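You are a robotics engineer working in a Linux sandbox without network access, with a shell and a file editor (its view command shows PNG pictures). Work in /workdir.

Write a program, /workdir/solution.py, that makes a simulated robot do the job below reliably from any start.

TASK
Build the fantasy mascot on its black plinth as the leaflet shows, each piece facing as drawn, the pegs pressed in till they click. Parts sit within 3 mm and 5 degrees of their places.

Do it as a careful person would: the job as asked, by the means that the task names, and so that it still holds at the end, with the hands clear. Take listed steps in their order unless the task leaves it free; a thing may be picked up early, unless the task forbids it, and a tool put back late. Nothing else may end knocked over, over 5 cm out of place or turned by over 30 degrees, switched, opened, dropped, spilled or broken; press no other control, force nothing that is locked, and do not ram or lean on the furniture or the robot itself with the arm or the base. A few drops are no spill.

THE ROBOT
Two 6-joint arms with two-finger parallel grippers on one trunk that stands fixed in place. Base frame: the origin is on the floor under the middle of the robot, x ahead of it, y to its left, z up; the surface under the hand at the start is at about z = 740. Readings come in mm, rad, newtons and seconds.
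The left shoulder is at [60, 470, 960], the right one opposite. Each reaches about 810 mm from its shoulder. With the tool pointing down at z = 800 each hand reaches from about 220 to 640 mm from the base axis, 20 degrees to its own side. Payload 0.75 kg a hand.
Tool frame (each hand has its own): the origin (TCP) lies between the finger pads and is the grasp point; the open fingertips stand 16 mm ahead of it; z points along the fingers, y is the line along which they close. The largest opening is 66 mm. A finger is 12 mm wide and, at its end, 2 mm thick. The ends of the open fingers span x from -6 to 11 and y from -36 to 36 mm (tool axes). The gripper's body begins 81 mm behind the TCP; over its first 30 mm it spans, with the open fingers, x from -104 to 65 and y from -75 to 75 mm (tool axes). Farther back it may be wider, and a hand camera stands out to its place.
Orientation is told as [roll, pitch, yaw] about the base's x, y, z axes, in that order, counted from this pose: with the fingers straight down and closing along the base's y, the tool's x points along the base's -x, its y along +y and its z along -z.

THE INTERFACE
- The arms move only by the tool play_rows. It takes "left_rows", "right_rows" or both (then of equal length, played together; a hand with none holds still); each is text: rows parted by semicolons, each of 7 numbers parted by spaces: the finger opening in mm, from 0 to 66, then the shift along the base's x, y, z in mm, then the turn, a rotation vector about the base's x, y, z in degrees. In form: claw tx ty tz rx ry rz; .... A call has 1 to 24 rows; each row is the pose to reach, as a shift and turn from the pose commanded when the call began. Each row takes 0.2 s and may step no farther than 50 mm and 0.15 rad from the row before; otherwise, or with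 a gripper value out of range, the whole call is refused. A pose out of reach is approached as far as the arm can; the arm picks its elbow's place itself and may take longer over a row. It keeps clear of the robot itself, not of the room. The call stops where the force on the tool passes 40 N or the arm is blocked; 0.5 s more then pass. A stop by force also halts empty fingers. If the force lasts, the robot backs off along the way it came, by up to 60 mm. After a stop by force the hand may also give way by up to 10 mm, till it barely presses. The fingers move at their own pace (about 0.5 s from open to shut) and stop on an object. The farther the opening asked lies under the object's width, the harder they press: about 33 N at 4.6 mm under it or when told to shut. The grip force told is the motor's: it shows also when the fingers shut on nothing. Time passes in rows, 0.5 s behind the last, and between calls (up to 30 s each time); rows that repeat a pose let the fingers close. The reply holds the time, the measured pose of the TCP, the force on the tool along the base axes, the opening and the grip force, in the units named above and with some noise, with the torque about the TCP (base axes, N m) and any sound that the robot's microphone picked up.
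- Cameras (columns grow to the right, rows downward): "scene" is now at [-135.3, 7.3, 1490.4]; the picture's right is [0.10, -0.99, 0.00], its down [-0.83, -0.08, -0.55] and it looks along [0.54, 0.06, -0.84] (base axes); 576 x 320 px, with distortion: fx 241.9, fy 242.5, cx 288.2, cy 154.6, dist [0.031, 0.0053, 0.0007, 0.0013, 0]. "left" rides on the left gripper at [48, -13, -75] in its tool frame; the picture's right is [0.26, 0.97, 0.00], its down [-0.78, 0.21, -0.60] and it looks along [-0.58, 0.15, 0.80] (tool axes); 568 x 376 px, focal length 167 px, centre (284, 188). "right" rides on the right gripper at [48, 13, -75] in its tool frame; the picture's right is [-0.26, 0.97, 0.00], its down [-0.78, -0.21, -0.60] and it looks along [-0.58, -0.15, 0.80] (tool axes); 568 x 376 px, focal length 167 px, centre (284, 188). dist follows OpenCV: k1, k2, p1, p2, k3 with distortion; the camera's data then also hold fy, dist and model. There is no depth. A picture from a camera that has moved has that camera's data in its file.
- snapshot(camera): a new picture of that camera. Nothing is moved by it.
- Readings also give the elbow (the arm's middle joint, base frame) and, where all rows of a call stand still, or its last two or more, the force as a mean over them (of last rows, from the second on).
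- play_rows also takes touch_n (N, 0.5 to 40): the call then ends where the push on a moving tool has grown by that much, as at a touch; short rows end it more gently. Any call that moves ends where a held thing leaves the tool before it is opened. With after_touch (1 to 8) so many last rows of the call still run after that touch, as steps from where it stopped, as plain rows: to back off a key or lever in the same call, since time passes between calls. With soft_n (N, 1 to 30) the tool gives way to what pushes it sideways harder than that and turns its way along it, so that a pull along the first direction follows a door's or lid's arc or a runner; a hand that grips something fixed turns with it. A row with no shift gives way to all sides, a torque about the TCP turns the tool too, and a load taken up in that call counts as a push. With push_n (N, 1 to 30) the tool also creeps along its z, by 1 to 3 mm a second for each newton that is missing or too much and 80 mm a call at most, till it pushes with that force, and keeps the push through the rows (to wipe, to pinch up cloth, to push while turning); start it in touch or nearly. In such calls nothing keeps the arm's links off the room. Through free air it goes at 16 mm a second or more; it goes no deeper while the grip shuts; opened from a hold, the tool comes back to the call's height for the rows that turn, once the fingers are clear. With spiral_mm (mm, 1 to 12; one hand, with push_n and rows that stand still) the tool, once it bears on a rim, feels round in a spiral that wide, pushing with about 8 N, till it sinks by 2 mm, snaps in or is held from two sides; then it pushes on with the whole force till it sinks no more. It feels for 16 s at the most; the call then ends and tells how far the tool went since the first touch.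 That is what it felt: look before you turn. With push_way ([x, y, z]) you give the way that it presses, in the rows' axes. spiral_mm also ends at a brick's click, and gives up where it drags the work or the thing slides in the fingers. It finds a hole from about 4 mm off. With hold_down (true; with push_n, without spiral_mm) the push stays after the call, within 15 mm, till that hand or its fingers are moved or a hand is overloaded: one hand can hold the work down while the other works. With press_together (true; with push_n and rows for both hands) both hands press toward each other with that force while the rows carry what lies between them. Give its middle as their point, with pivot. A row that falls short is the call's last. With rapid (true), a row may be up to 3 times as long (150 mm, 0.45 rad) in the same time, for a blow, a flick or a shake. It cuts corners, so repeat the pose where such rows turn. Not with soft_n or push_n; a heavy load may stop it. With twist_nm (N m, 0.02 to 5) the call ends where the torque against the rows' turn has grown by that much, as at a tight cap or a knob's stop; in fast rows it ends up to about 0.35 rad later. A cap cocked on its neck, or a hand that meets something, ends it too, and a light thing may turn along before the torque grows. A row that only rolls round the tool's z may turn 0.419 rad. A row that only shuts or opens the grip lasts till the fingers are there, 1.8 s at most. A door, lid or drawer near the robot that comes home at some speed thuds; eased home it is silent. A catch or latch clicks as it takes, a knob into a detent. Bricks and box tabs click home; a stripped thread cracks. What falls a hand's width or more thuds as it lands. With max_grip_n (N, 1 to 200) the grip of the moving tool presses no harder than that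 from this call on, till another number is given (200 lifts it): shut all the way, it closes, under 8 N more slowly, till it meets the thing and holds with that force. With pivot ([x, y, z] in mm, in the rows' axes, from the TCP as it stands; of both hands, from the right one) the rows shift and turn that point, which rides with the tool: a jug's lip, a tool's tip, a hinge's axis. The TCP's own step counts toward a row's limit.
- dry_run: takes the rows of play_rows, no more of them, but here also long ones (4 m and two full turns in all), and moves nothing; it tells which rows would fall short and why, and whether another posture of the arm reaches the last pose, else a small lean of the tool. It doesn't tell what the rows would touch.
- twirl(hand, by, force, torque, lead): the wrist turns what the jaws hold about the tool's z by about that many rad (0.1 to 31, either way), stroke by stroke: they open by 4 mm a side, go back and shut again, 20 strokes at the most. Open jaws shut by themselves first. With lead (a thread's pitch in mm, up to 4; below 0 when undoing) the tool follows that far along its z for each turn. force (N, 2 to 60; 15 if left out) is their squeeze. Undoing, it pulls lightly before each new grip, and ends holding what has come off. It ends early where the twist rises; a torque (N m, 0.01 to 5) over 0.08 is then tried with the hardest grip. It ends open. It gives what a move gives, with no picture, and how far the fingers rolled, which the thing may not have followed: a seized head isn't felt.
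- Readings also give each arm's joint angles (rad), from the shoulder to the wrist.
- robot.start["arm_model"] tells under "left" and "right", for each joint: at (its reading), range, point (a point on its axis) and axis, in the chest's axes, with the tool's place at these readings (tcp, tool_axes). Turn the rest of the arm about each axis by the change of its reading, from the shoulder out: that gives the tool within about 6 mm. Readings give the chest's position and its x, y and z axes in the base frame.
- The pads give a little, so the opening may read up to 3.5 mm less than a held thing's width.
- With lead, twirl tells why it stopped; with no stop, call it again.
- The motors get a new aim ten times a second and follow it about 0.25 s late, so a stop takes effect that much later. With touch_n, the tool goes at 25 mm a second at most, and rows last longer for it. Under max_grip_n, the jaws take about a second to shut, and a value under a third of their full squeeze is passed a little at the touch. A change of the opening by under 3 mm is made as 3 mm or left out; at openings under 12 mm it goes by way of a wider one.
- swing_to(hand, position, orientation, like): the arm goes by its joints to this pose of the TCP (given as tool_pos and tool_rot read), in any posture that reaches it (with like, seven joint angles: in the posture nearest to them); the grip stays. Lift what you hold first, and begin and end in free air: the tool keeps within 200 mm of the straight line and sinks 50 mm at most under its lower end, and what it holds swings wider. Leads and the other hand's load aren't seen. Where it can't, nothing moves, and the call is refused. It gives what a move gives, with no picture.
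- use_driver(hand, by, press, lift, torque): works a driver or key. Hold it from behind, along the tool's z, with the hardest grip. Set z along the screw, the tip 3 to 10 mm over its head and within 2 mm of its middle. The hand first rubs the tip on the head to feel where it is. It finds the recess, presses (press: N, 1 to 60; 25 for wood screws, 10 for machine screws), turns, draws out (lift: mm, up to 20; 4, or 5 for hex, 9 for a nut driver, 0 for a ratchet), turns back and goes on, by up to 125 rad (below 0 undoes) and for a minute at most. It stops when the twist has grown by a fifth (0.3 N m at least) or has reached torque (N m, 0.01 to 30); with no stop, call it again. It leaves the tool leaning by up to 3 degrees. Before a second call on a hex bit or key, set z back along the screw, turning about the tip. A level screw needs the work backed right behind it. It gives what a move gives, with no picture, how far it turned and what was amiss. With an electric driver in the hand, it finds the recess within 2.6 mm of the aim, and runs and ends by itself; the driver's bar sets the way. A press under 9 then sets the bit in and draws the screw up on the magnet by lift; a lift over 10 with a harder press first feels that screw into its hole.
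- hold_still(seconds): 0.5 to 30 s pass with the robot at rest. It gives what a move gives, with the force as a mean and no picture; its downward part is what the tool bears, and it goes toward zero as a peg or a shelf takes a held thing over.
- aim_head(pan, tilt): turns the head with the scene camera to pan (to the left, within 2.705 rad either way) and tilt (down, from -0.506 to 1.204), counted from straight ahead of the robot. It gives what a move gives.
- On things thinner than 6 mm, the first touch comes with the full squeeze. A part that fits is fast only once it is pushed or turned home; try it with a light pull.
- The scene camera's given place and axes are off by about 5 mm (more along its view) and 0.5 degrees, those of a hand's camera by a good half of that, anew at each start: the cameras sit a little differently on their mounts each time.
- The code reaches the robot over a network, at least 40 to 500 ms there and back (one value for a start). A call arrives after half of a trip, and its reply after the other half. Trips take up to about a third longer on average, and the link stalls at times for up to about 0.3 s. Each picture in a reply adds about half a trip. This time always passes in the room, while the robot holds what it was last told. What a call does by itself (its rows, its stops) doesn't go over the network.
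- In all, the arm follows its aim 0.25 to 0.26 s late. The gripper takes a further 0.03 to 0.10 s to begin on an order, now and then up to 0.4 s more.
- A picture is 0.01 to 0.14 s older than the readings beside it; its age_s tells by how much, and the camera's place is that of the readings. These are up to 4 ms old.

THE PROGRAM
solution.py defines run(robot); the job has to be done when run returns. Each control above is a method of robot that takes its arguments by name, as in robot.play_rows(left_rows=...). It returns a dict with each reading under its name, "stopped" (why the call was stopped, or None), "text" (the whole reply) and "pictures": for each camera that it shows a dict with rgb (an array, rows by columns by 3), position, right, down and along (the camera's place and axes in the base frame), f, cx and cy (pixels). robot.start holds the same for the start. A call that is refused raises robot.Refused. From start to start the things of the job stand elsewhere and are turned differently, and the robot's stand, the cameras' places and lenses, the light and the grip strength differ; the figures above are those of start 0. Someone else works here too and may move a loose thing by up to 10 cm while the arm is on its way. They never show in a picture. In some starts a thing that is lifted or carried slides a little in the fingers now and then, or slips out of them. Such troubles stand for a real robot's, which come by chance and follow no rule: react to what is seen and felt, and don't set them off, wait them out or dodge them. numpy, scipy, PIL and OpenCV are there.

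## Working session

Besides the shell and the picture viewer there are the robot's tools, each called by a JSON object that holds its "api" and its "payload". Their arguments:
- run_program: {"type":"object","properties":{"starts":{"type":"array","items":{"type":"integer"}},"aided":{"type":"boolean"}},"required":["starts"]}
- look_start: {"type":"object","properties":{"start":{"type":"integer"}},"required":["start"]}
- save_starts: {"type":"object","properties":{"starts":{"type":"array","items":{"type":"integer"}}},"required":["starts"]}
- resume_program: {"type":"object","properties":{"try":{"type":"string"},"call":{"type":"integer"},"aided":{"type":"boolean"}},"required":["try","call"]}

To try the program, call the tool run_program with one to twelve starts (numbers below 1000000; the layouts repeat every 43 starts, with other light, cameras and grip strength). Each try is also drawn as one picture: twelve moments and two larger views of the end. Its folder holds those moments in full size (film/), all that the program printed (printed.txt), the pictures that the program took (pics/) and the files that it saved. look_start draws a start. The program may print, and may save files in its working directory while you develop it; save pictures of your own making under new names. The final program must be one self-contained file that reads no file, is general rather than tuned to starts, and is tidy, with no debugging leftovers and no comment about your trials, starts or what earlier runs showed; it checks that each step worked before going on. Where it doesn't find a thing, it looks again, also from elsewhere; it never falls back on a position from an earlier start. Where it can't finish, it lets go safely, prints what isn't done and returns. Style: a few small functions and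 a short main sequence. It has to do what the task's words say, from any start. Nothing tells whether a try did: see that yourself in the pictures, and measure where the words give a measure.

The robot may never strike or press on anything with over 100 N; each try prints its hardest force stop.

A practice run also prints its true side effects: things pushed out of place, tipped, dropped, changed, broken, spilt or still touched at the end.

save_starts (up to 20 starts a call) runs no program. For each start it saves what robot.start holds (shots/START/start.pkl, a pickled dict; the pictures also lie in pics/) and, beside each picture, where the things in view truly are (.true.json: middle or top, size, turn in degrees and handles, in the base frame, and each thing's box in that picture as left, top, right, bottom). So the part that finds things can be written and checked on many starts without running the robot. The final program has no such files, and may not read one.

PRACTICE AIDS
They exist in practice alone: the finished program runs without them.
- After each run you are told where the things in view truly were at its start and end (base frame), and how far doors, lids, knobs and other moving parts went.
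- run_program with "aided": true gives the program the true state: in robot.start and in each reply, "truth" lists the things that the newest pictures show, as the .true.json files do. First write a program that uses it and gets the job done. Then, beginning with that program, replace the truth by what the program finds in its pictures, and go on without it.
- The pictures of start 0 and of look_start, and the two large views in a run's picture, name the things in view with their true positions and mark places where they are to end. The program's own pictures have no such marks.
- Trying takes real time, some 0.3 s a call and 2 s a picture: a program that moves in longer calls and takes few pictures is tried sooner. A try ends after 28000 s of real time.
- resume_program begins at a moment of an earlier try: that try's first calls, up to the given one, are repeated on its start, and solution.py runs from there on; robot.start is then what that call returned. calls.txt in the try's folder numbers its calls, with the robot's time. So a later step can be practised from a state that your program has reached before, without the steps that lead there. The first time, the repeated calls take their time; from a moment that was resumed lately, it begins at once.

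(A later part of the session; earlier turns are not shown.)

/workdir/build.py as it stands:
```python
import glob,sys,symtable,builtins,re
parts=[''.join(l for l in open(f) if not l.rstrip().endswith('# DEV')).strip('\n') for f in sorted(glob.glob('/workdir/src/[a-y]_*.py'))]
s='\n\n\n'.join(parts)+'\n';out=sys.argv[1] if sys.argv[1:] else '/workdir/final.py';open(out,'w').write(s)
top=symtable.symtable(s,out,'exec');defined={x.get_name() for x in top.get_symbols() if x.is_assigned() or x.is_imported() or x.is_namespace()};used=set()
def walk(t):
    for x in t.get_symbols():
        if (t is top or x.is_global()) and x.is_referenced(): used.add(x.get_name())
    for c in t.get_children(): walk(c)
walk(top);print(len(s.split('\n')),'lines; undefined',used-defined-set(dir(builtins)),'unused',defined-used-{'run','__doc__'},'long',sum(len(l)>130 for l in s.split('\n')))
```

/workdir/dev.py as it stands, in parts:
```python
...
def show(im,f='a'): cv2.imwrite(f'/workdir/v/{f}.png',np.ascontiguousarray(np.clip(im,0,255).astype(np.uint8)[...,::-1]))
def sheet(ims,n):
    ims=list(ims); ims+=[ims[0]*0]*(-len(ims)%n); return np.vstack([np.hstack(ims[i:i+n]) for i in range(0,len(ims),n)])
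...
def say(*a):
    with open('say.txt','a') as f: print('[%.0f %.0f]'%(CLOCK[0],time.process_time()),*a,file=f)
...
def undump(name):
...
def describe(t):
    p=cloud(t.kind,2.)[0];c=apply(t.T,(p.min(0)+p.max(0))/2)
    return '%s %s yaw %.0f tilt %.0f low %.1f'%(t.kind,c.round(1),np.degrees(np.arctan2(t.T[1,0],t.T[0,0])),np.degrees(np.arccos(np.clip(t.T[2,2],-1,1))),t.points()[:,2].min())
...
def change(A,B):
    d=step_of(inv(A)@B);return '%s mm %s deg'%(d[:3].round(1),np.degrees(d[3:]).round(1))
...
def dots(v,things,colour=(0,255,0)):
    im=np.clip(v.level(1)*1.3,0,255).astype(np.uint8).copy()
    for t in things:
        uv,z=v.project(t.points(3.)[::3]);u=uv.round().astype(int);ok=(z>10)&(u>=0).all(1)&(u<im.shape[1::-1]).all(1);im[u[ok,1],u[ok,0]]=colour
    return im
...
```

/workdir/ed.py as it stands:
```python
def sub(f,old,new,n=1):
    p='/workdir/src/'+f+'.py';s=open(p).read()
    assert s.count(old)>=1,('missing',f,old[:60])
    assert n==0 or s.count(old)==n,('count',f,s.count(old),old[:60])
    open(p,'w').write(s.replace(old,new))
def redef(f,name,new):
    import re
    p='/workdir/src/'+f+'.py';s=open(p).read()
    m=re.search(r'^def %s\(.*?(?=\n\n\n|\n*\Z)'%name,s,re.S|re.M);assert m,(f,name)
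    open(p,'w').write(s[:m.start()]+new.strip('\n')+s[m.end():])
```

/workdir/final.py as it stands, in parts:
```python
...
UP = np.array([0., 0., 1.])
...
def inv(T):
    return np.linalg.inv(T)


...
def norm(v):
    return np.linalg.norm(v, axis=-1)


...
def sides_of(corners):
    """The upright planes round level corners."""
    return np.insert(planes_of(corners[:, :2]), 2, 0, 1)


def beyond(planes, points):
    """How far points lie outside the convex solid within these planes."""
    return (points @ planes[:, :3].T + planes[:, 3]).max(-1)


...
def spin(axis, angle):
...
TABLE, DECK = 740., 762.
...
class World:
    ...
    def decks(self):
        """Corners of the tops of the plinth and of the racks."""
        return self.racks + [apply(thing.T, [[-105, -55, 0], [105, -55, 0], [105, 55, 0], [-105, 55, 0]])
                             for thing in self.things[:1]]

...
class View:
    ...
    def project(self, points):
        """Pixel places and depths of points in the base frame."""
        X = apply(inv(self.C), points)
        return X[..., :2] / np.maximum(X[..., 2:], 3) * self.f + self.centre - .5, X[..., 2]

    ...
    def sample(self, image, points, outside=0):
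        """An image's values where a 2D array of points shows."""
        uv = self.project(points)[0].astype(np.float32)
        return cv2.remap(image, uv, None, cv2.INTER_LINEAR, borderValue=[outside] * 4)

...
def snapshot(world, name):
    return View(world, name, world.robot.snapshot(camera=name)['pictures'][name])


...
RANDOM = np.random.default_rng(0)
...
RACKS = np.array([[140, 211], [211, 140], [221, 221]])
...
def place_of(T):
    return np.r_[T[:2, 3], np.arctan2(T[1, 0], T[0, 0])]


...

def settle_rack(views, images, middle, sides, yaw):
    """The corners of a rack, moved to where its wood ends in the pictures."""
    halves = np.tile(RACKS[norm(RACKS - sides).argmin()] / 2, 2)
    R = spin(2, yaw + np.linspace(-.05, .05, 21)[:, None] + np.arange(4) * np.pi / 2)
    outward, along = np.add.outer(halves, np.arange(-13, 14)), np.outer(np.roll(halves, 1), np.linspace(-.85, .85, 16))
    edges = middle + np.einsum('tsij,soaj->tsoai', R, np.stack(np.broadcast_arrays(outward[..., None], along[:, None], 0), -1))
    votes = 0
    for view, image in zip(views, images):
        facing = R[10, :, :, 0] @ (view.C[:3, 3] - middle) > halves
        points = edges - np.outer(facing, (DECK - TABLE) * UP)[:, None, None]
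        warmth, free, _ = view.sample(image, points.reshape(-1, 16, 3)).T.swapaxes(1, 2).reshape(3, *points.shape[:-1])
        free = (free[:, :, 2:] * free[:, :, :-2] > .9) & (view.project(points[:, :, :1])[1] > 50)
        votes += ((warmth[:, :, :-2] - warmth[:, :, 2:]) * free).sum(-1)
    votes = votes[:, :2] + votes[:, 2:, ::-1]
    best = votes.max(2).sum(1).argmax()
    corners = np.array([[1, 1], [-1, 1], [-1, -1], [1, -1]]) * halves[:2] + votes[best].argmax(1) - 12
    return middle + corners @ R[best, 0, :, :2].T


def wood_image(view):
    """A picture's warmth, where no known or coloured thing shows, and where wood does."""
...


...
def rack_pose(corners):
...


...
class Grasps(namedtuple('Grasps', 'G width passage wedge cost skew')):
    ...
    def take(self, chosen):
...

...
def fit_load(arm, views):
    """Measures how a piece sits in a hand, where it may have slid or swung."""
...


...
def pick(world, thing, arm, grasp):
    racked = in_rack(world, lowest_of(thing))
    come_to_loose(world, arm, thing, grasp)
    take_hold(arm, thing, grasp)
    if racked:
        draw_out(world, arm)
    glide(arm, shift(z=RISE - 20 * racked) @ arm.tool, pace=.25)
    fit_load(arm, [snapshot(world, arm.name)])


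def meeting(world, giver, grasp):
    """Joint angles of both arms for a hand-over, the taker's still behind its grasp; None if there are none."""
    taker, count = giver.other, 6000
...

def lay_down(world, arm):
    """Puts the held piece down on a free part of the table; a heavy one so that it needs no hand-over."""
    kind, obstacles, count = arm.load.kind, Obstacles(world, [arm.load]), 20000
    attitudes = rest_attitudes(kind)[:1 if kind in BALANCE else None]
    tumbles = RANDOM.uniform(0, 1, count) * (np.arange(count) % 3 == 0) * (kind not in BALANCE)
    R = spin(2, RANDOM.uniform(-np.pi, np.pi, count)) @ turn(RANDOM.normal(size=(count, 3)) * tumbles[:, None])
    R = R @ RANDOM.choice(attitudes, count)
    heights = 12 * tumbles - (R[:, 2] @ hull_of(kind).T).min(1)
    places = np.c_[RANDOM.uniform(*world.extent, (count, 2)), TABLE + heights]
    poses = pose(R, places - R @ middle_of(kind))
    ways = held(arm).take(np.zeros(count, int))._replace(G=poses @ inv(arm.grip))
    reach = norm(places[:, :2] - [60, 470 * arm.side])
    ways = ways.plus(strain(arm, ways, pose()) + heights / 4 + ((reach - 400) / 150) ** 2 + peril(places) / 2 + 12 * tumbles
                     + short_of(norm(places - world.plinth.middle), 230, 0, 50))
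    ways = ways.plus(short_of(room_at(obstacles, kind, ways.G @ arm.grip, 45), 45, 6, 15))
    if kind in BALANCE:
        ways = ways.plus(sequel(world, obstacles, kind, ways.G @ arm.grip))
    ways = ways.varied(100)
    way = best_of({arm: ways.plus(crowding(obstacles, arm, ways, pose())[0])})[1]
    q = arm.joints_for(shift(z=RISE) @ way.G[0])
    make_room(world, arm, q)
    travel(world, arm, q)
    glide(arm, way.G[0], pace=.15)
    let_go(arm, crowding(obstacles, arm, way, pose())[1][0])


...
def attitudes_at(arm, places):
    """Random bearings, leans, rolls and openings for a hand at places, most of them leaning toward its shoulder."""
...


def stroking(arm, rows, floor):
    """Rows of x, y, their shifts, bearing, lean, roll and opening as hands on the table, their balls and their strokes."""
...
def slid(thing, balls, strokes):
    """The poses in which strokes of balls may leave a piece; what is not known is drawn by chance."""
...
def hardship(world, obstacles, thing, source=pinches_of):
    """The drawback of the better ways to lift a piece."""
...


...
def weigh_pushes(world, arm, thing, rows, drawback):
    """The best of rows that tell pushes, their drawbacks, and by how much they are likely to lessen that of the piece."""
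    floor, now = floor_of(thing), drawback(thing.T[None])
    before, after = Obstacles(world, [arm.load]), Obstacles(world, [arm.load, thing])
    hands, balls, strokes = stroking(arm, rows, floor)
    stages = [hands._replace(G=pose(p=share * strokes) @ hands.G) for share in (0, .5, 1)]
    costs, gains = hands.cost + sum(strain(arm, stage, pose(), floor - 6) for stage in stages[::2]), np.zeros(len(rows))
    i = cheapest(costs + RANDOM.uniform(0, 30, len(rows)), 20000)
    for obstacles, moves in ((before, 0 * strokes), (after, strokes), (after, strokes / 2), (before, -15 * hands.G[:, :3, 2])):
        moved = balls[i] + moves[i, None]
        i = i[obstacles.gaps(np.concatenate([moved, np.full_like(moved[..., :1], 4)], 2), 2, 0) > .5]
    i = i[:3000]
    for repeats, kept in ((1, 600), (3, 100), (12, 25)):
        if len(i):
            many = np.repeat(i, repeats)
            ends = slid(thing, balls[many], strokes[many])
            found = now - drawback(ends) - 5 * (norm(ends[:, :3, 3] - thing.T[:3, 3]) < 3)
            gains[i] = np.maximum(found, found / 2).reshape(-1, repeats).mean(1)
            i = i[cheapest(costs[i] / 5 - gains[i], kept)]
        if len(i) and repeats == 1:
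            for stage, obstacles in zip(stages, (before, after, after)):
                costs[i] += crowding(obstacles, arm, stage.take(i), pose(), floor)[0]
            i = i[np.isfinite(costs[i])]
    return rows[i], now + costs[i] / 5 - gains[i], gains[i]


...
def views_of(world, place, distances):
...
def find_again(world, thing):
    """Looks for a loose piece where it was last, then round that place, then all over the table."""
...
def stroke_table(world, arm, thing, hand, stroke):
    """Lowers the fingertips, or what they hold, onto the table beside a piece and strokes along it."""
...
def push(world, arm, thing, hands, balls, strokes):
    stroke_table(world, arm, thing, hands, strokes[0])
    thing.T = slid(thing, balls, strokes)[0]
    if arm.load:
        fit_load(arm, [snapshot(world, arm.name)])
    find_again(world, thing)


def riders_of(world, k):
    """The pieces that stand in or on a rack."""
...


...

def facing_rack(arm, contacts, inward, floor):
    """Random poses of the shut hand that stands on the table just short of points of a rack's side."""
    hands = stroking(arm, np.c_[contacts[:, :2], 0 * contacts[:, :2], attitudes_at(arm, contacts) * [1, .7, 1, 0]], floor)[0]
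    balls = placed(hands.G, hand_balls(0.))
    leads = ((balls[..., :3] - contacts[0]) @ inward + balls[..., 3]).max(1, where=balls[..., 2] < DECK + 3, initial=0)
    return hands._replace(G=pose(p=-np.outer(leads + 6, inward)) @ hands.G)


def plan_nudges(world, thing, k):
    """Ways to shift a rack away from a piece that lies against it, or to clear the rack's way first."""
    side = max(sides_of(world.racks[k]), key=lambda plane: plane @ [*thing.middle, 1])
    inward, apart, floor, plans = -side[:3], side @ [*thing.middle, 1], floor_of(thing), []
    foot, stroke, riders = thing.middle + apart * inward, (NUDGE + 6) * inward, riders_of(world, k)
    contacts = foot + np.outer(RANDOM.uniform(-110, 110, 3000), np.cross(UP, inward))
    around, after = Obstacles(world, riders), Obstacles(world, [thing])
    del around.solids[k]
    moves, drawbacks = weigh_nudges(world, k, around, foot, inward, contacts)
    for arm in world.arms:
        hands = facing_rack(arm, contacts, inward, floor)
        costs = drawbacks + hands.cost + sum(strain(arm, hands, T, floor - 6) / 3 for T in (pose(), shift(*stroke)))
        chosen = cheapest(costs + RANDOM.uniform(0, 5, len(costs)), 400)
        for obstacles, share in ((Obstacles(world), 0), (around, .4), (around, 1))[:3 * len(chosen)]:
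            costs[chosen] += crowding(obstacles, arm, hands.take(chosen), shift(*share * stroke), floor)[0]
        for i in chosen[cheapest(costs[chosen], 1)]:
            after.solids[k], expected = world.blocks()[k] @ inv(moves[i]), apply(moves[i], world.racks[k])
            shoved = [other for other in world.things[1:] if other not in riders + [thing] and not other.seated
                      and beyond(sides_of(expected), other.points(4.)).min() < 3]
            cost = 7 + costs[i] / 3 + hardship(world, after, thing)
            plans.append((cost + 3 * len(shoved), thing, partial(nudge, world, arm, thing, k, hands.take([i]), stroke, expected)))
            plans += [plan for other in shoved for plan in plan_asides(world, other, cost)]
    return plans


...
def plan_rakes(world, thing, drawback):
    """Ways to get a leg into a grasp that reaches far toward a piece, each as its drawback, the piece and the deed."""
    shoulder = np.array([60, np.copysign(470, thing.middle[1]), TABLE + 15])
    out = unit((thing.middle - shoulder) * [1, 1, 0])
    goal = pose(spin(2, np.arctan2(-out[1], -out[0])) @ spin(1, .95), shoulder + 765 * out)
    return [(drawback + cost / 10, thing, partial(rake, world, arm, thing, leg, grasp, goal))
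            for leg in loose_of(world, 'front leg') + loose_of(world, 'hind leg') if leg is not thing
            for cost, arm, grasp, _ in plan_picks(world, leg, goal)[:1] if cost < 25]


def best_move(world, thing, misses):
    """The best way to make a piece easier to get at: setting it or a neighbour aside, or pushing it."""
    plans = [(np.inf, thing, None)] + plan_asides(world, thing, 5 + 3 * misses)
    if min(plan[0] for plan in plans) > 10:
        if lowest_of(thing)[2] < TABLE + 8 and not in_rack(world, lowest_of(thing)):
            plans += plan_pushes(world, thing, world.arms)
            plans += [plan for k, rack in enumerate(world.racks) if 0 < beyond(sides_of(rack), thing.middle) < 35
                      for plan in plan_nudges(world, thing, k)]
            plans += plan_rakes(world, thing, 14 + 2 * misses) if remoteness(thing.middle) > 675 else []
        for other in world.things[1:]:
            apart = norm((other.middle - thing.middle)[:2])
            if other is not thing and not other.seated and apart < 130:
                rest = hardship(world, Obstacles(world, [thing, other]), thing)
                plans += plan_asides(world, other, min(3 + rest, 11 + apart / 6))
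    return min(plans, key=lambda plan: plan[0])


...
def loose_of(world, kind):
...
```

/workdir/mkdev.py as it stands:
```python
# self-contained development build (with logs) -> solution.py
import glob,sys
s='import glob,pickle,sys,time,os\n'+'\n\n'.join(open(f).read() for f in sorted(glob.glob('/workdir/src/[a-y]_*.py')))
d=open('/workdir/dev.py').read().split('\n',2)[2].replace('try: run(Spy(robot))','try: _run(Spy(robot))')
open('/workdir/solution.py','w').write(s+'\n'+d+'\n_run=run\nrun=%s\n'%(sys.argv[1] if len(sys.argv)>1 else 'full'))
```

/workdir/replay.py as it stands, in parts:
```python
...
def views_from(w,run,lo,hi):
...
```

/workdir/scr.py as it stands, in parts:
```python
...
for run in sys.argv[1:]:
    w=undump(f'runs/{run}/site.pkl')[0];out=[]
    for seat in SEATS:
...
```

```bash
cd /workdir && for s in 240 233 239 241; do echo == $s; ./lg 051_start$s 0 9999 "SITE|PUSHED|TROUBLE|FOUND|ODD|NUDGED|TEXT" 30 185 | sed -E 's/([0-9]\.[0-9])[0-9]{3,}/\1/g; s/ yaw [-0-9]* tilt [0-9]* low [0-9.]*//g'; done
```

```text
== 240
[344 45] FOUND 20 [334.856 -397.136 693.877 602.611]
[344 89] SITE right horn [619.7 -292.7 748.1] 30.0 8.3 ('push', 'right', 'right horn')
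[395 89] PUSHED [-66. -51. 0.] [38.12] expected right horn [615.3 -306. 748.1] got right horn [616.5 -305. 746.6]
[395 90] SITE right ear [688.9 -255. 745.4] 7.1 7.8 ('set_aside', 'right', 'right ear')
[395 116] SITE right wing [675.9 -107. 747.1] 30.0 14.6 ('rake', 'left', 'right wing')
[513 151] PUSHED [32. -59. 0.] [6.8] expected right wing [682.7 -147.3 747.1] got right wing [670.3 -142.2 746.6]
[549 189] SITE right wing [670.3 -142.2 746.6] 30.0 14.3 ('rake', 'right', 'right wing')
[566 189] TROUBLE 287 the front leg is not where it was ['clear_site', 'rake', 'pick', 'come_to_loose']
[584 206] SITE right wing [670.3 -142.1 746.7] 30.0 16.3 ('rake', 'right', 'right wing')
[608 207] TROUBLE 298 the front leg is not where it was ['clear_site', 'rake', 'pick', 'come_to_loose']
[624 224] SITE right wing [670.2 -141.9 746.4] 30.0 18.3 ('rake', 'right', 'right wing')
[649 225] TROUBLE 309 the front leg is not where it was ['clear_site', 'rake', 'pick', 'come_to_loose']
[663 242] SITE right wing [670.1 -142. 746.4] 30.0 20.3 ('rake', 'right', 'right wing')
[687 243] TROUBLE 320 the front leg is not where it was ['clear_site', 'rake', 'pick', 'come_to_loose']
[702 261] SITE right wing [670.3 -141.9 746.4] 30.0 22.3 ('rake', 'right', 'right wing')
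[726 262] TROUBLE 330 the front leg is not where it was ['clear_site', 'rake', 'pick', 'come_to_loose']
[742 280] SITE right wing [670.2 -142. 746.5] 30.0 24.3 ('rake', 'right', 'right wing')
[767 281] TROUBLE 341 the front leg is not where it was ['clear_site', 'rake', 'pick', 'come_to_loose']
[782 300] SITE right wing [670.2 -142.3 746.7] 30.0 26.3 ('rake', 'right', 'right wing')
[808 300] TROUBLE 352 the front leg is not where it was ['clear_site', 'rake', 'pick', 'come_to_loose']
[822 321] SITE right wing [670.1 -141.9 746.3] 30.0 28.3 ('rake', 'right', 'right wing')
[850 321] TROUBLE 363 the front leg is not where it was ['clear_site', 'rake', 'pick', 'come_to_loose']
[864 340] SITE right wing [670. -141.9 746.6] 30.0 30.3 ('rake', 'right', 'right wing')
[864 341] ODD front leg [338.9 -207.2 761.2] False ('right', 1, 'cost 3.8 at [8. 0. 62.] z [0.97 0. -0.26] y [0. 1. 0.] w 16 p 18 wedge -0.03')
[887 341] TROUBLE 373 the front leg is not where it was ['medium', 'set_aside', 'pick', 'come_to_loose']
[902 344] ODD front leg [336.6 -211.1 750.6] False ('right', 1, 'cost 4.1 at [-3. 0. -5.] z [0.97 0. -0.26] y [0. 1. 0.] w 17 p 18 wedge -0.51')
[906 344] TROUBLE 383 the front leg is not where it was ['medium', 'set_aside', 'pick', 'come_to_loose']
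[921 347] ODD front leg [337.1 -211.5 749.9] False ('right', 1, 'cost 5.1 at [0. 0. 24.] z [1. -0. -0.04] y [0. 1. -0.] w 14 p 15 wedge -0.01')
[929 347] TROUBLE 393 the front leg is not where it was ['medium', 'set_aside', 'pick', 'come_to_loose']
== 233
[241 36] FOUND 20 [364.189 -426.261 709.073 425.082]
[241 66] SITE hind leg [656.2 274.6 745. ] 30.0 13.8 ('nudge', 'left', 'hind leg')
[297 66] NUDGED [-0. 19.7 0. ] mm [0. 0. 8.4] deg [-0.1 10.7 0. ] mm [0. 0. 5.6] deg 3 1
[304 98] SITE hind leg [656.2 274.4 745.3] 7.8 11.8 ('push', 'left', 'hind leg')
[304 119] SITE left horn [680.8 87.9 744.1] 30.0 14.9 ('rake', 'left', 'left horn')
[431 140] PUSHED [-35. 83. 0.] [6.8] expected left horn [641.1 150.7 744.1] got left horn [638.7 141.6 742. ]
[443 142] SITE left horn [638.7 141.6 742. ] 11.1 8.5 ('set_aside', 'left', 'left horn')
[473 147] SITE left wing [675.6 -347.5 749.5] 30.0 9.8 ('set_aside', 'right', 'left wing')
[512 175] SITE right wing [711.8 -272.9 746.2] 24.1 11.6 ('push', 'right', 'right wing')
[558 179] PUSHED [4. -71. 0.] [45.479] expected right wing [708.2 -330.5 746.2] got right wing [731.4 -312.9 745.3]
[558 179] SITE right wing [731.4 -312.9 745.3] 10.3 9.3 ('set_aside', 'right', 'right wing')
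[587 182] ODD neck [508.6 273.1 777.8] True ('left', 0, 'cost 2.9 at [-5. 0. 14.] z [0.16 0. -0.99] y [-0. -1. -0.] w 41 p 42 wedge -0.10')
== 239
[284 43] FOUND 20 [234.228 -460.676 609.291 461.724]
[284 91] SITE hind leg [561.7 20.1 748.3] 7.1 9.9 ('push', 'left', 'hind leg')
[284 124] SITE right horn [500.3 -399. 745.7] 8.6 6.8 ('push', 'right', 'right horn')
[337 126] PUSHED [69. -4. 0.] [0.] expected right horn [553.1 -398.2 745.7] got right horn [547.2 -396.1 743. ]
[337 157] SITE left wing [244.7 -300.9 744.1] 10.5 12.9 ('set_aside', 'right', 'left wing')
== 241
[310 40] FOUND 20 [293.21 -375.678 693.751 562.43 ]
[310 75] SITE front leg [600.7 77.2 747.8] 30.0 7.7 ('push', 'left', 'front leg')
[364 77] PUSHED [6. -63. 0.] [23.16] expected front leg [585.1 55.2 747.8] got front leg [588.2 71. 746.8]
[364 107] SITE left wing [685.7 -201.5 743.5] 30.0 8.5 ('push', 'right', 'left wing')
[425 111] PUSHED [-12. -70. 0.] [0.] expected left wing [682. -223.4 743.5] got left wing [678.2 -237. 743.2]
[425 111] SITE left wing [678.2 -237. 743.2] 30.0 9.5 ('set_aside', 'right', 'left wing')
```

```bash
cd /workdir && ./lg 051_start240 395 612 . 40 200 | grep -v weigh; ./lg 051_start233 431 445 . 8 200 | grep -v weigh; sed -n '/^def leeway/,/^def come_to(/p' src/p_hands.py | head -75
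```

```text
[395 89] match right horn [0.131] [1259.] [-0.3 2.6 1. ] mm [-1.7 1.5 9.7] deg
[395 89] PUSHED [-66. -51. 0.] [38.12] expected right horn [615.3 -306. 748.1] yaw -80 tilt 83 low 741.9 got right horn [616.5 -305. 746.6] yaw -81 tilt 85 low 739.5
[395 90] SITE right ear [688.9 -255. 745.4] yaw -31 tilt 102 low 739.2 7.124653222625553 7.889059868876178 ('set_aside', 'right', 'right ear')
[395 116] SITE right wing [675.9 -107. 747.1] yaw -36 tilt 112 low 739.8 30.0 14.635227146913278 ('rake', 'left', 'right wing')
[425 116] match front leg [0.131] [2853.] [0.8 -0.6 0.2] mm [0.9 -0.1 -0.3] deg
[433 116] at grasp [-0.6 -0.2 -2.1] mm [0.2 -0.1 -0.1] deg [-2.2 2.1 0. ]
[435 116] at grasp [-0.1 0.5 -0.7] mm [0.1 -0.1 0. ] deg [4.9 -5.3 -1.2]
[436 116] shut front leg 28.1 [29.317]
[438 116] match front leg [0.143] [6323.] [0.6 -0. 0.1] mm [0.2 1.7 -1. ] deg
[438 116] stay inf
[438 116] options [5.97 6.271 6.466 6.546]
[449 117] match front leg [0.174] [6767.] [-0. -0.3 0.1] mm [-0.2 0. -0. ] deg
[455 117] at grasp [-0.2 -0. -0.1] mm [0.2 0. 0.1] deg [-0.7 -1.4 -0.1]
[456 117] shut front leg 7.0 [8.]
[459 117] match front leg [0.201] [3045.] [-2.2 0.3 -0. ] mm [0.5 -0.1 -1.7] deg
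[459 117] stay 1.8431384940575004
[498 146] touch [-0.2 -0.4 -4.3] [-14.2 -8. 4. ]
[502 146] stroked [30.6 -60.6 -4.3] [-4.6 -1.6 -1. ]
[504 146] match front leg [0.314] [352.] [-9.3 -1.1 0.2] mm [-0.9 7.6 0.5] deg
[513 147] match right wing [1.06] [10193.] [-5.5 -6.4 1. ] mm [-4.9 -1. -6.2] deg
[513 151] wide match [0.123] [9016. 9016.] [4.8 1.5 4.7] mm [0.6 -18.4 7.8] deg
[513 151] PUSHED [32. -59. 0.] [6.8] expected right wing [682.7 -147.3 747.1] yaw -59 tilt 112 low 739.8 got right wing [670.3 -142.2 746.6] yaw -79 tilt 112 low 739.4
[513 173] LAY [9.698] front leg [338.8 -207.7 761.7] yaw 171 tilt 72 low 741.6
[431 139] match left horn [0.921] [1129.] [3.2 2.8 -3.6] mm [-3.2 -1.4 -1.9] deg
[431 140] wide match [0.153] [1214. 1214.] [5.9 6.7 -5.3] mm [1.5 -4.4 1.8] deg
[431 140] PUSHED [-35. 83. 0.] [6.8] expected left horn [641.1 150.7 744.1] yaw -56 tilt 101 low 739.4 got left horn [638.7 141.6 742. ] yaw -51 tilt 102 low 737.5
[431 141] LAY [10.528] front leg [424.5 328.9 781. ] yaw 107 tilt 0 low 740.0
[443 142] SITE left horn [638.7 141.6 742. ] yaw -51 tilt 102 low 737.5 11.14426082654169 8.5510719567778 ('set_aside', 'left', 'left horn')
def leeway(arm, thing):
    """About what, and how far, a piece may have shifted and turned in a hand or on its own."""
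    if arm:
        return arm.tool @ shift(PAD_MIDDLE, 0, 8), [10, 1, 10, .05, .6, .05]
    return shift(*thing.middle), [8, 8, 1, .03, .03, .3]


def sways(views, arm):
    """How far the cameras may be off, if one hand's camera is taken to be right."""
    return [(.3, .002) if view.arm is arm else (2.5, .007) if arm else (1.5, .005) for view in views]


def fit_load(arm, views):
    """Measures how a piece sits in a hand, where it may have slid or swung."""
    check_hold(arm)
    found = match(arm.load, views, sways(views, arm), (2.5, .1), *leeway(arm, arm.load), arm)
    arm.grip = inv(arm.tool) @ arm.load.T
    return found


def come_to(world, arm, thing, grasp, floor=None):
```

```bash
cd /workdir && cat > t9.py <<'E'
from replay import *
ims=[]
for n in (287,298):
    w,M,V=undump(f'runs/051_start240/trouble_{n}.pkl')
    print([describe(t) for t in loose_of(w,'front leg')],np.array(w.racks[0]).round().tolist(),np.array(w.racks[1]).round().tolist())
    for v in V[-3:]:
        im=dots(v,loose_of(w,'front leg'))
        for d in w.decks(): cv2.polylines(im,[v.project(d)[0].round().astype(np.int32)],True,(255,0,0)) if v.project(d)[1].min()>10 else 0
        ims.append(im)
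show(sheet(ims,3))
E
python3 t9.py
```

```text
['front leg [489.7 458.6 751.2] yaw -106 tilt 89 low 741.4', 'front leg [ 338.9 -207.2  761.2] yaw 171 tilt 72 low 741.1'] [[477.0, 435.0, 762.0], [473.0, 225.0, 762.0], [613.0, 222.0, 762.0], [617.0, 433.0, 762.0]] [[409.0, -72.0, 762.0], [410.0, -293.0, 762.0], [631.0, -292.0, 762.0], [630.0, -71.0, 762.0]]
['front leg [489.7 458.6 751.2] yaw -106 tilt 89 low 741.4', 'front leg [ 338.9 -207.2  761.2] yaw 171 tilt 72 low 741.1'] [[477.0, 435.0, 762.0], [473.0, 225.0, 762.0], [613.0, 222.0, 762.0], [617.0, 433.0, 762.0]] [[409.0, -72.0, 762.0], [410.0, -293.0, 762.0], [631.0, -292.0, 762.0], [630.0, -71.0, 762.0]]
```

View /workdir/v/a.png

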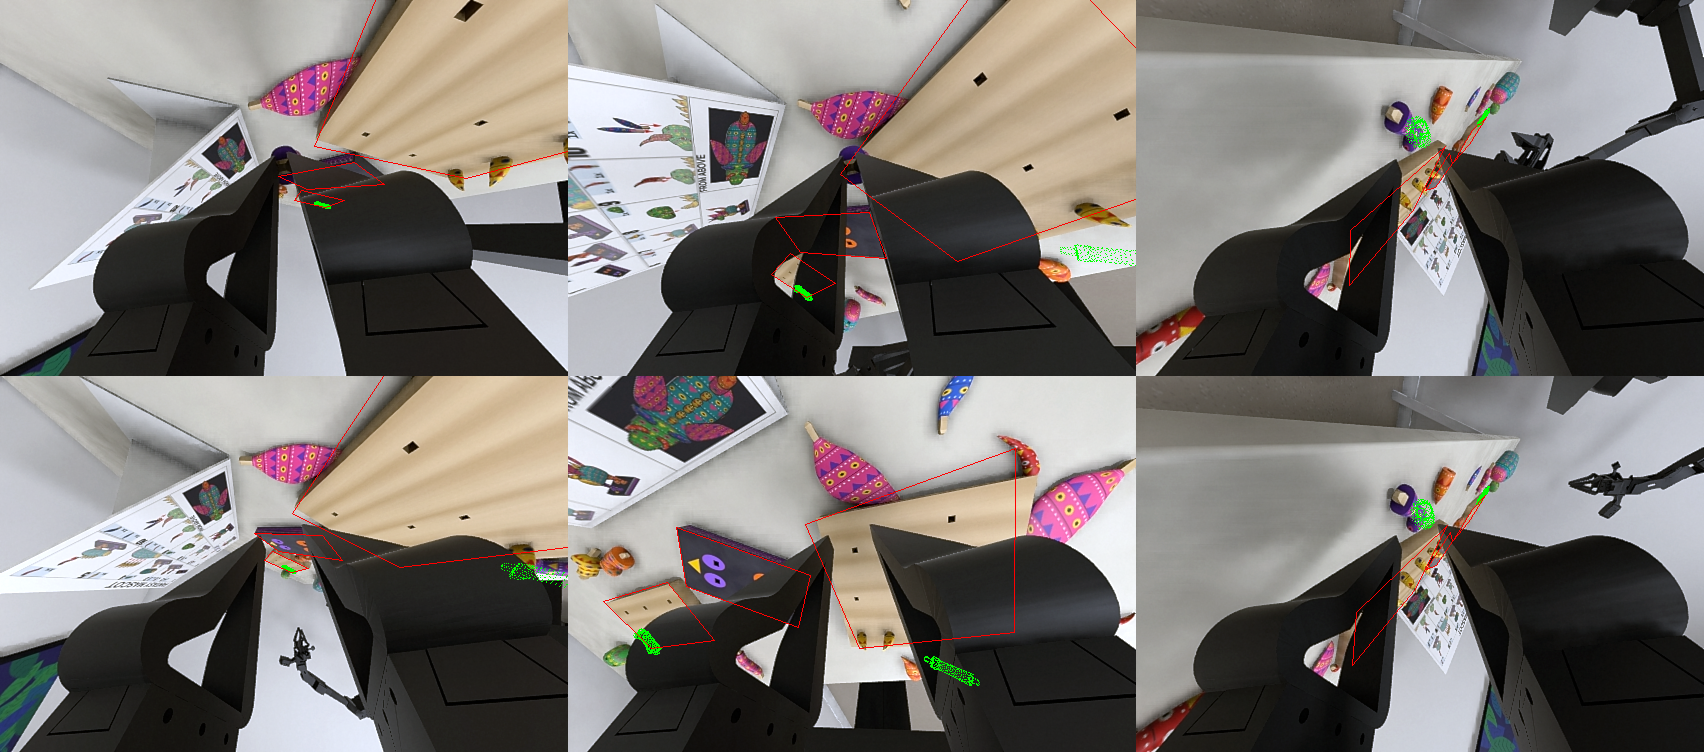

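```bash
cd /workdir && cat > e.py <<'E'
from ed import *
redef('i_find','settle_rack','''def settle_rack(views, images, middle, sides, yaw, doubt=12):
    """The corners of a rack, moved by up to so many mm to where its wood ends in the pictures."""
    halves = np.tile(RACKS[norm(RACKS - sides).argmin()] / 2, 2)
    R = spin(2, yaw + np.arange(-doubt, doubt + 1)[:, None] / 170 + np.arange(4) * np.pi / 2)
    outward = np.add.outer(halves, np.arange(-doubt - 1, doubt + 2))
    along = np.outer(np.roll(halves, 1), np.linspace(-.85, .85, 16))
    edges = middle + np.einsum('tsij,soaj->tsoai', R, np.stack(np.broadcast_arrays(outward[..., None], along[:, None], 0), -1))
    votes = 0
    for view, image in zip(views, images):
        facing = R[doubt, :, :, 0] @ (view.C[:3, 3] - middle) > halves
        points = edges - np.outer(facing, (DECK - TABLE) * UP)[:, None, None]
        warmth, free, _ = view.sample(image, points.reshape(-1, 16, 3)).T.swapaxes(1, 2).reshape(3, *points.shape[:-1])
        free = (free[:, :, 2:] * free[:, :, :-2] > .9) & (view.project(points[:, :, :1])[1] > 50)
        votes += ((warmth[:, :, :-2] - warmth[:, :, 2:]) * free).sum(-1)
    votes = votes[:, :2] + votes[:, 2:, ::-1]
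    best = votes.max(2).sum(1).argmax()
    corners = np.array([[1, 1], [-1, 1], [-1, -1], [1, -1]]) * halves[:2] + votes[best].argmax(1) - doubt
    return middle + corners @ R[best, 0, :, :2].T
''')
redef('r_free','nudge','''def find_rack(world, k):
    """Measures anew where a rack stands; the pieces in it go along."""
    rack, riders = world.racks[k], riders_of(world, k)
    views, before = views_of(world, rack.mean(0), (250, 330)), rack_pose(rack)
    if len(views) > 1:
        images, sides = [wood_image(view) for view in views], norm(rack[0] - rack[[1, 3]])
        world.racks[k] = settle_rack(views, images, before[:3, 3], sides, place_of(before)[2], 32)
    say('  RACK', change(before, rack_pose(world.racks[k])), len(views), len(riders))  # DEV
    for rider in riders:
        rider.T = rack_pose(world.racks[k]) @ inv(before) @ rider.T


def racks_at(world, thing):
    """The numbers of the racks that a piece lies against, or nearly."""
    return [k for k, rack in enumerate(world.racks) if beyond(sides_of(rack), thing.points(4.)).min() < 15]


def nudge(world, arm, thing, k, hand, stroke):
    """Shifts a rack a little away from a piece."""
    try:
        stroke_table(world, arm, thing, hand, stroke)
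    finally:
        find_rack(world, k)
    find_again(world, thing)
''')
sub('r_free',"partial(nudge, world, arm, thing, k, hands.take([i]), stroke, expected)","partial(nudge, world, arm, thing, k, hands.take([i]), stroke)")
sub('r_free',"hands = facing_rack(arm, contacts, inward, floor)","hands = facing_rack(arm, contacts, inward)")
sub('r_free','''def facing_rack(arm, contacts, inward, floor):
    """Random poses of the shut hand that stands on the table just short of points of a rack's side."""
    hands = stroking(arm, np.c_[contacts[:, :2], 0 * contacts[:, :2], attitudes_at(arm, contacts) * [1, .7, 1, 0]], floor)[0]
''','''def facing_rack(arm, contacts, inward):
    """Random poses of the shut hand a little above the table, just short of points of a rack's side."""
    hands = stroking(arm, np.c_[contacts[:, :2], 0 * contacts[:, :2], attitudes_at(arm, contacts) * [1, .7, 1, 0]], TABLE + 9)[0]
''')
sub('r_free',"""[plan for k, rack in enumerate(world.racks) if 0 < beyond(sides_of(rack), thing.middle) < 35
                      for plan in plan_nudges(world, thing, k)]""","[plan for k in racks_at(world, thing) for plan in plan_nudges(world, thing, k)]")
sub('r_free',"cost = 7 + costs[i] / 3 + hardship(world, after, thing)","cost = 9 + costs[i] / 3 + min(hardship(world, after, thing), 12)")
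sub('r_free','''    stroke_table(world, arm, thing, hands, strokes[0])
    thing.T = slid(thing, balls, strokes)[0]
''','''    racks = racks_at(world, thing)
    stroke_table(world, arm, thing, hands, strokes[0])
    thing.T = slid(thing, balls, strokes)[0]
''')
sub('r_free','''        fit_load(arm, [snapshot(world, arm.name)])
    find_again(world, thing)
''','''        fit_load(arm, [snapshot(world, arm.name)])
    for k in {*racks, *racks_at(world, thing)}:
        find_rack(world, k)
    find_again(world, thing)
''')
sub('r_free',"for obstacles, moves in ((before, 0 * strokes), (after, strokes), (after, strokes / 2), (before, -15 * hands.G[:, :3, 2])):",
 "for obstacles, moves in ((before, 0 * strokes), (before, -15 * hands.G[:, :3, 2]),\n                             *[(after, strokes * k / 6) for k in (6, 3, 5, 4, 2, 1)]):")
sub('r_free',"return [(drawback + cost / 10, thing, partial(rake,","return [(drawback + cost / 10, leg, partial(rake,")
sub('r_free','''    lay_down(world, arm)
    if not count:''','''    lay_down(world, arm)
    find_again(world, leg)
    if not count:''')
E
python3 e.py; cat > t10.py <<'E'
from replay import *
for run,lo,hi in (('051_start229',300,322),('051_start233',140,175),('051_start228',336,352)):
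    w=undump(f'runs/{run}/site.pkl')[0];V=views_from(w,run,lo,hi)
    for k,r in enumerate(w.racks):
        c=r.mean(0);U=[v for v in V if 235<norm(v.C[:3,3]-c)<345 and abs(v.project(c)[0][0]-284)<200 and v.project(c)[0][1]<190 and v.project(c)[1]>0][:3]
        print(run,k,[v.call for v in U])
        if len(U)<2: continue
        I=[wood_image(v) for v in U];T=rack_pose(r);t0=time.time()
        for _ in range(5):
            d=RANDOM.uniform(-1,1,3)*[22,22,.16]
            n=settle_rack(U,I,c+[d[0],d[1],0],norm(r[0]-r[[1,3]]),place_of(T)[2]+d[2],32);print('   ',d.round(2),change(T,rack_pose(n)))
        print(time.time()-t0)
E
python3 t10.py
```

```text
051_start229 0 [304, 313, 316]
    [  6.03 -10.13  -0.15] [-3.1 -0.   0. ] mm [ 0.   0.  -0.7] deg
    [-21.27  13.78   0.13] [-0.9  0.1  0. ] mm [0.  0.  0.2] deg
    [ 4.69 10.1   0.01] [ 0.1 -0.8  0. ] mm [ 0.   0.  -0.2] deg
    [19.14 13.9  -0.16] [-3.3 -0.3  0. ] mm [ 0.  0. -0.] deg
    [ 15.73 -20.52   0.07] [-0.6 -0.6  0. ] mm [ 0.   0.  -0.2] deg
0.340118408203125
051_start229 1 [302, 305, 308]
    [-14.27  15.98   0.01] [  1.  -17.9   0. ] mm [ 0.   0.  -0.3] deg
    [-8.81 -3.4  -0.15] [  0.6 -20.2   0. ] mm [ 0.   0.  -0.2] deg
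    [-16.53   7.51   0.05] [  0.6 -15.5   0. ] mm [ 0.   0.  -0.3] deg
    [ 5.08 -5.12  0.16] [  0.7 -18.    0. ] mm [ 0.   0.  -0.3] deg
    [21.16  8.16  0.05] [  0.9 -20.2   0. ] mm [ 0.   0.  -0.3] deg
0.3074944019317627
051_start233 0 []
051_start233 1 [148]
051_start228 0 []
051_start228 1 []
```

```bash
cd /workdir; tail -32 runs/051_start229/calls.txt | tr '\n' ';' | cut -c1-900; echo; ls runs/051_start229/pics | grep png | tail -14 | tr '\n' ' '; cat > t10.py <<'E'
from replay import *
run='051_start229';w=undump(f'runs/{run}/site.pkl')[0];V=views_from(w,run,300,999)[-6:];r=w.racks[1];c=r.mean(0);T=rack_pose(r)
ims=[]
for U in (V[:3],V[3:]):
    I=[wood_image(v) for v in U]
    for _ in range(4):
        d=RANDOM.uniform(-1,1,3)*[22,22,.16]
        n=settle_rack(U,I,c+[d[0],d[1],0],norm(r[0]-r[[1,3]]),place_of(T)[2]+d[2],32);print([v.call for v in U],d.round(2),change(T,rack_pose(n)))
    for v in U:
        im=dots(v,[])
        for a,b in zip(n,np.roll(n,1,0)):
            uv,z=v.project(np.linspace(a,b,60))
            for p in uv[z>20]: cv2.circle(im,tuple(np.clip(p,-999,999).round().astype(int).tolist()),1,(255,0,0),-1)
        ims.append(im)
show(sheet(ims,3))
E
python3 t10.py
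```

```text
291 432.2 s play_rows;292 433.7 s play_rows;293 435.4 s play_rows;294 436.6 s play_rows;295 438.3 s play_rows;296 438.5 s snapshot;297 443.1 s play_rows;298 445.1 s play_rows;299 446.2 s play_rows;300 448.1 s play_rows;301 480.9 s play_rows;302 482.6 s play_rows;303 484.0 s play_rows;304 485.9 s play_rows;305 488.4 s play_rows;306 490.4 s play_rows;307 492.2 s play_rows;308 492.3 s snapshot;309 494.6 s play_rows;310 494.7 s snapshot;311 496.9 s play_rows;312 497.1 s snapshot;313 499.0 s play_rows;314 499.1 s snapshot;315 501.8 s play_rows;316 501.9 s snapshot;317 505.2 s play_rows;318 505.3 s snapshot;319 508.1 s play_rows;320 508.2 s snapshot;321 512.4 s play_rows;322 512.5 s snapshot;

320_right.png 322_right.png 324_right.png 327_right.png 330_right.png 336_right.png 349_right.png 351_right.png 353_right.png 355_right.png 357_right.png 359_right.png 362_right.png 364_right.png [353, 355, 357] [  6.03 -10.13  -0.15] [-0.2 -0.9  0. ] mm [0. 0. 0.] deg
[353, 355, 357] [-21.27  13.78   0.13] [ 0.  -0.9  0. ] mm [ 0.   0.  -0.2] deg
[353, 355, 357] [ 4.69 10.1   0.01] [ 0.  -0.9  0. ] mm [0.  0.  0.1] deg
[353, 355, 357] [19.14 13.9  -0.16] [-0.4 -1.3  0. ] mm [ 0.  0. -0.] deg
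[359, 362, 364] [ 15.73 -20.52   0.07] [-0.7 -0.5  0. ] mm [ 0.   0.  -0.2] deg
[359, 362, 364] [-14.27  15.98   0.01] [-1.7 -1.1  0. ] mm [0.  0.  0.4] deg
[359, 362, 364] [-8.81 -3.4  -0.15] [-1.2 -1.1  0. ] mm [0.  0.  0.5] deg
[359, 362, 364] [-16.53   7.51   0.05] [-1.3 -0.6  0. ] mm [0. 0. 0.] deg
```

View /workdir/v/a.png

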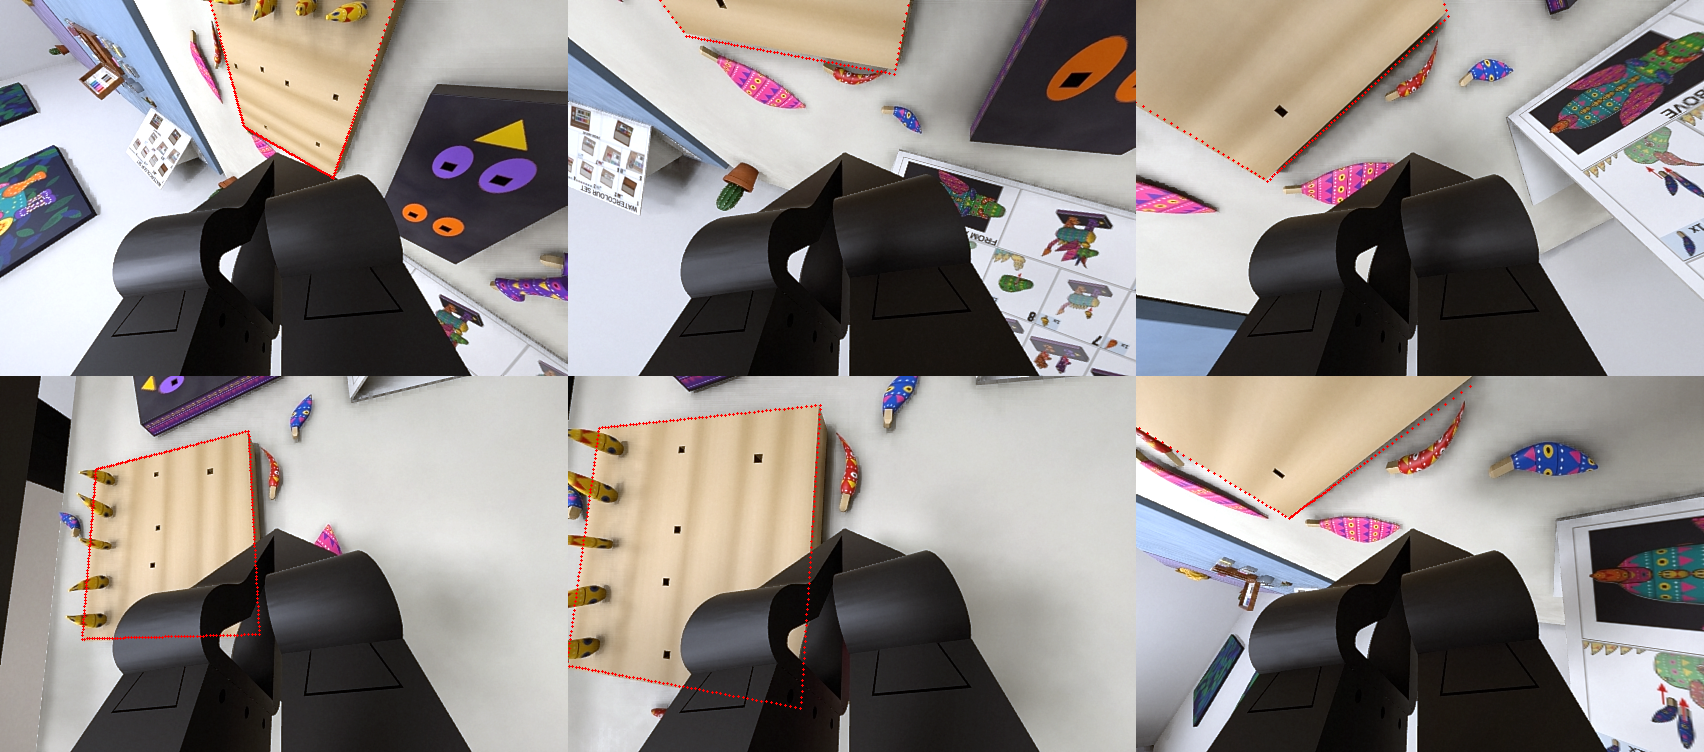

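```bash
cd /workdir && python3 build.py && python3 mkdev.py medium
```

```text
3056 lines; undefined set() unused {'Seat', '_'} long 5
```

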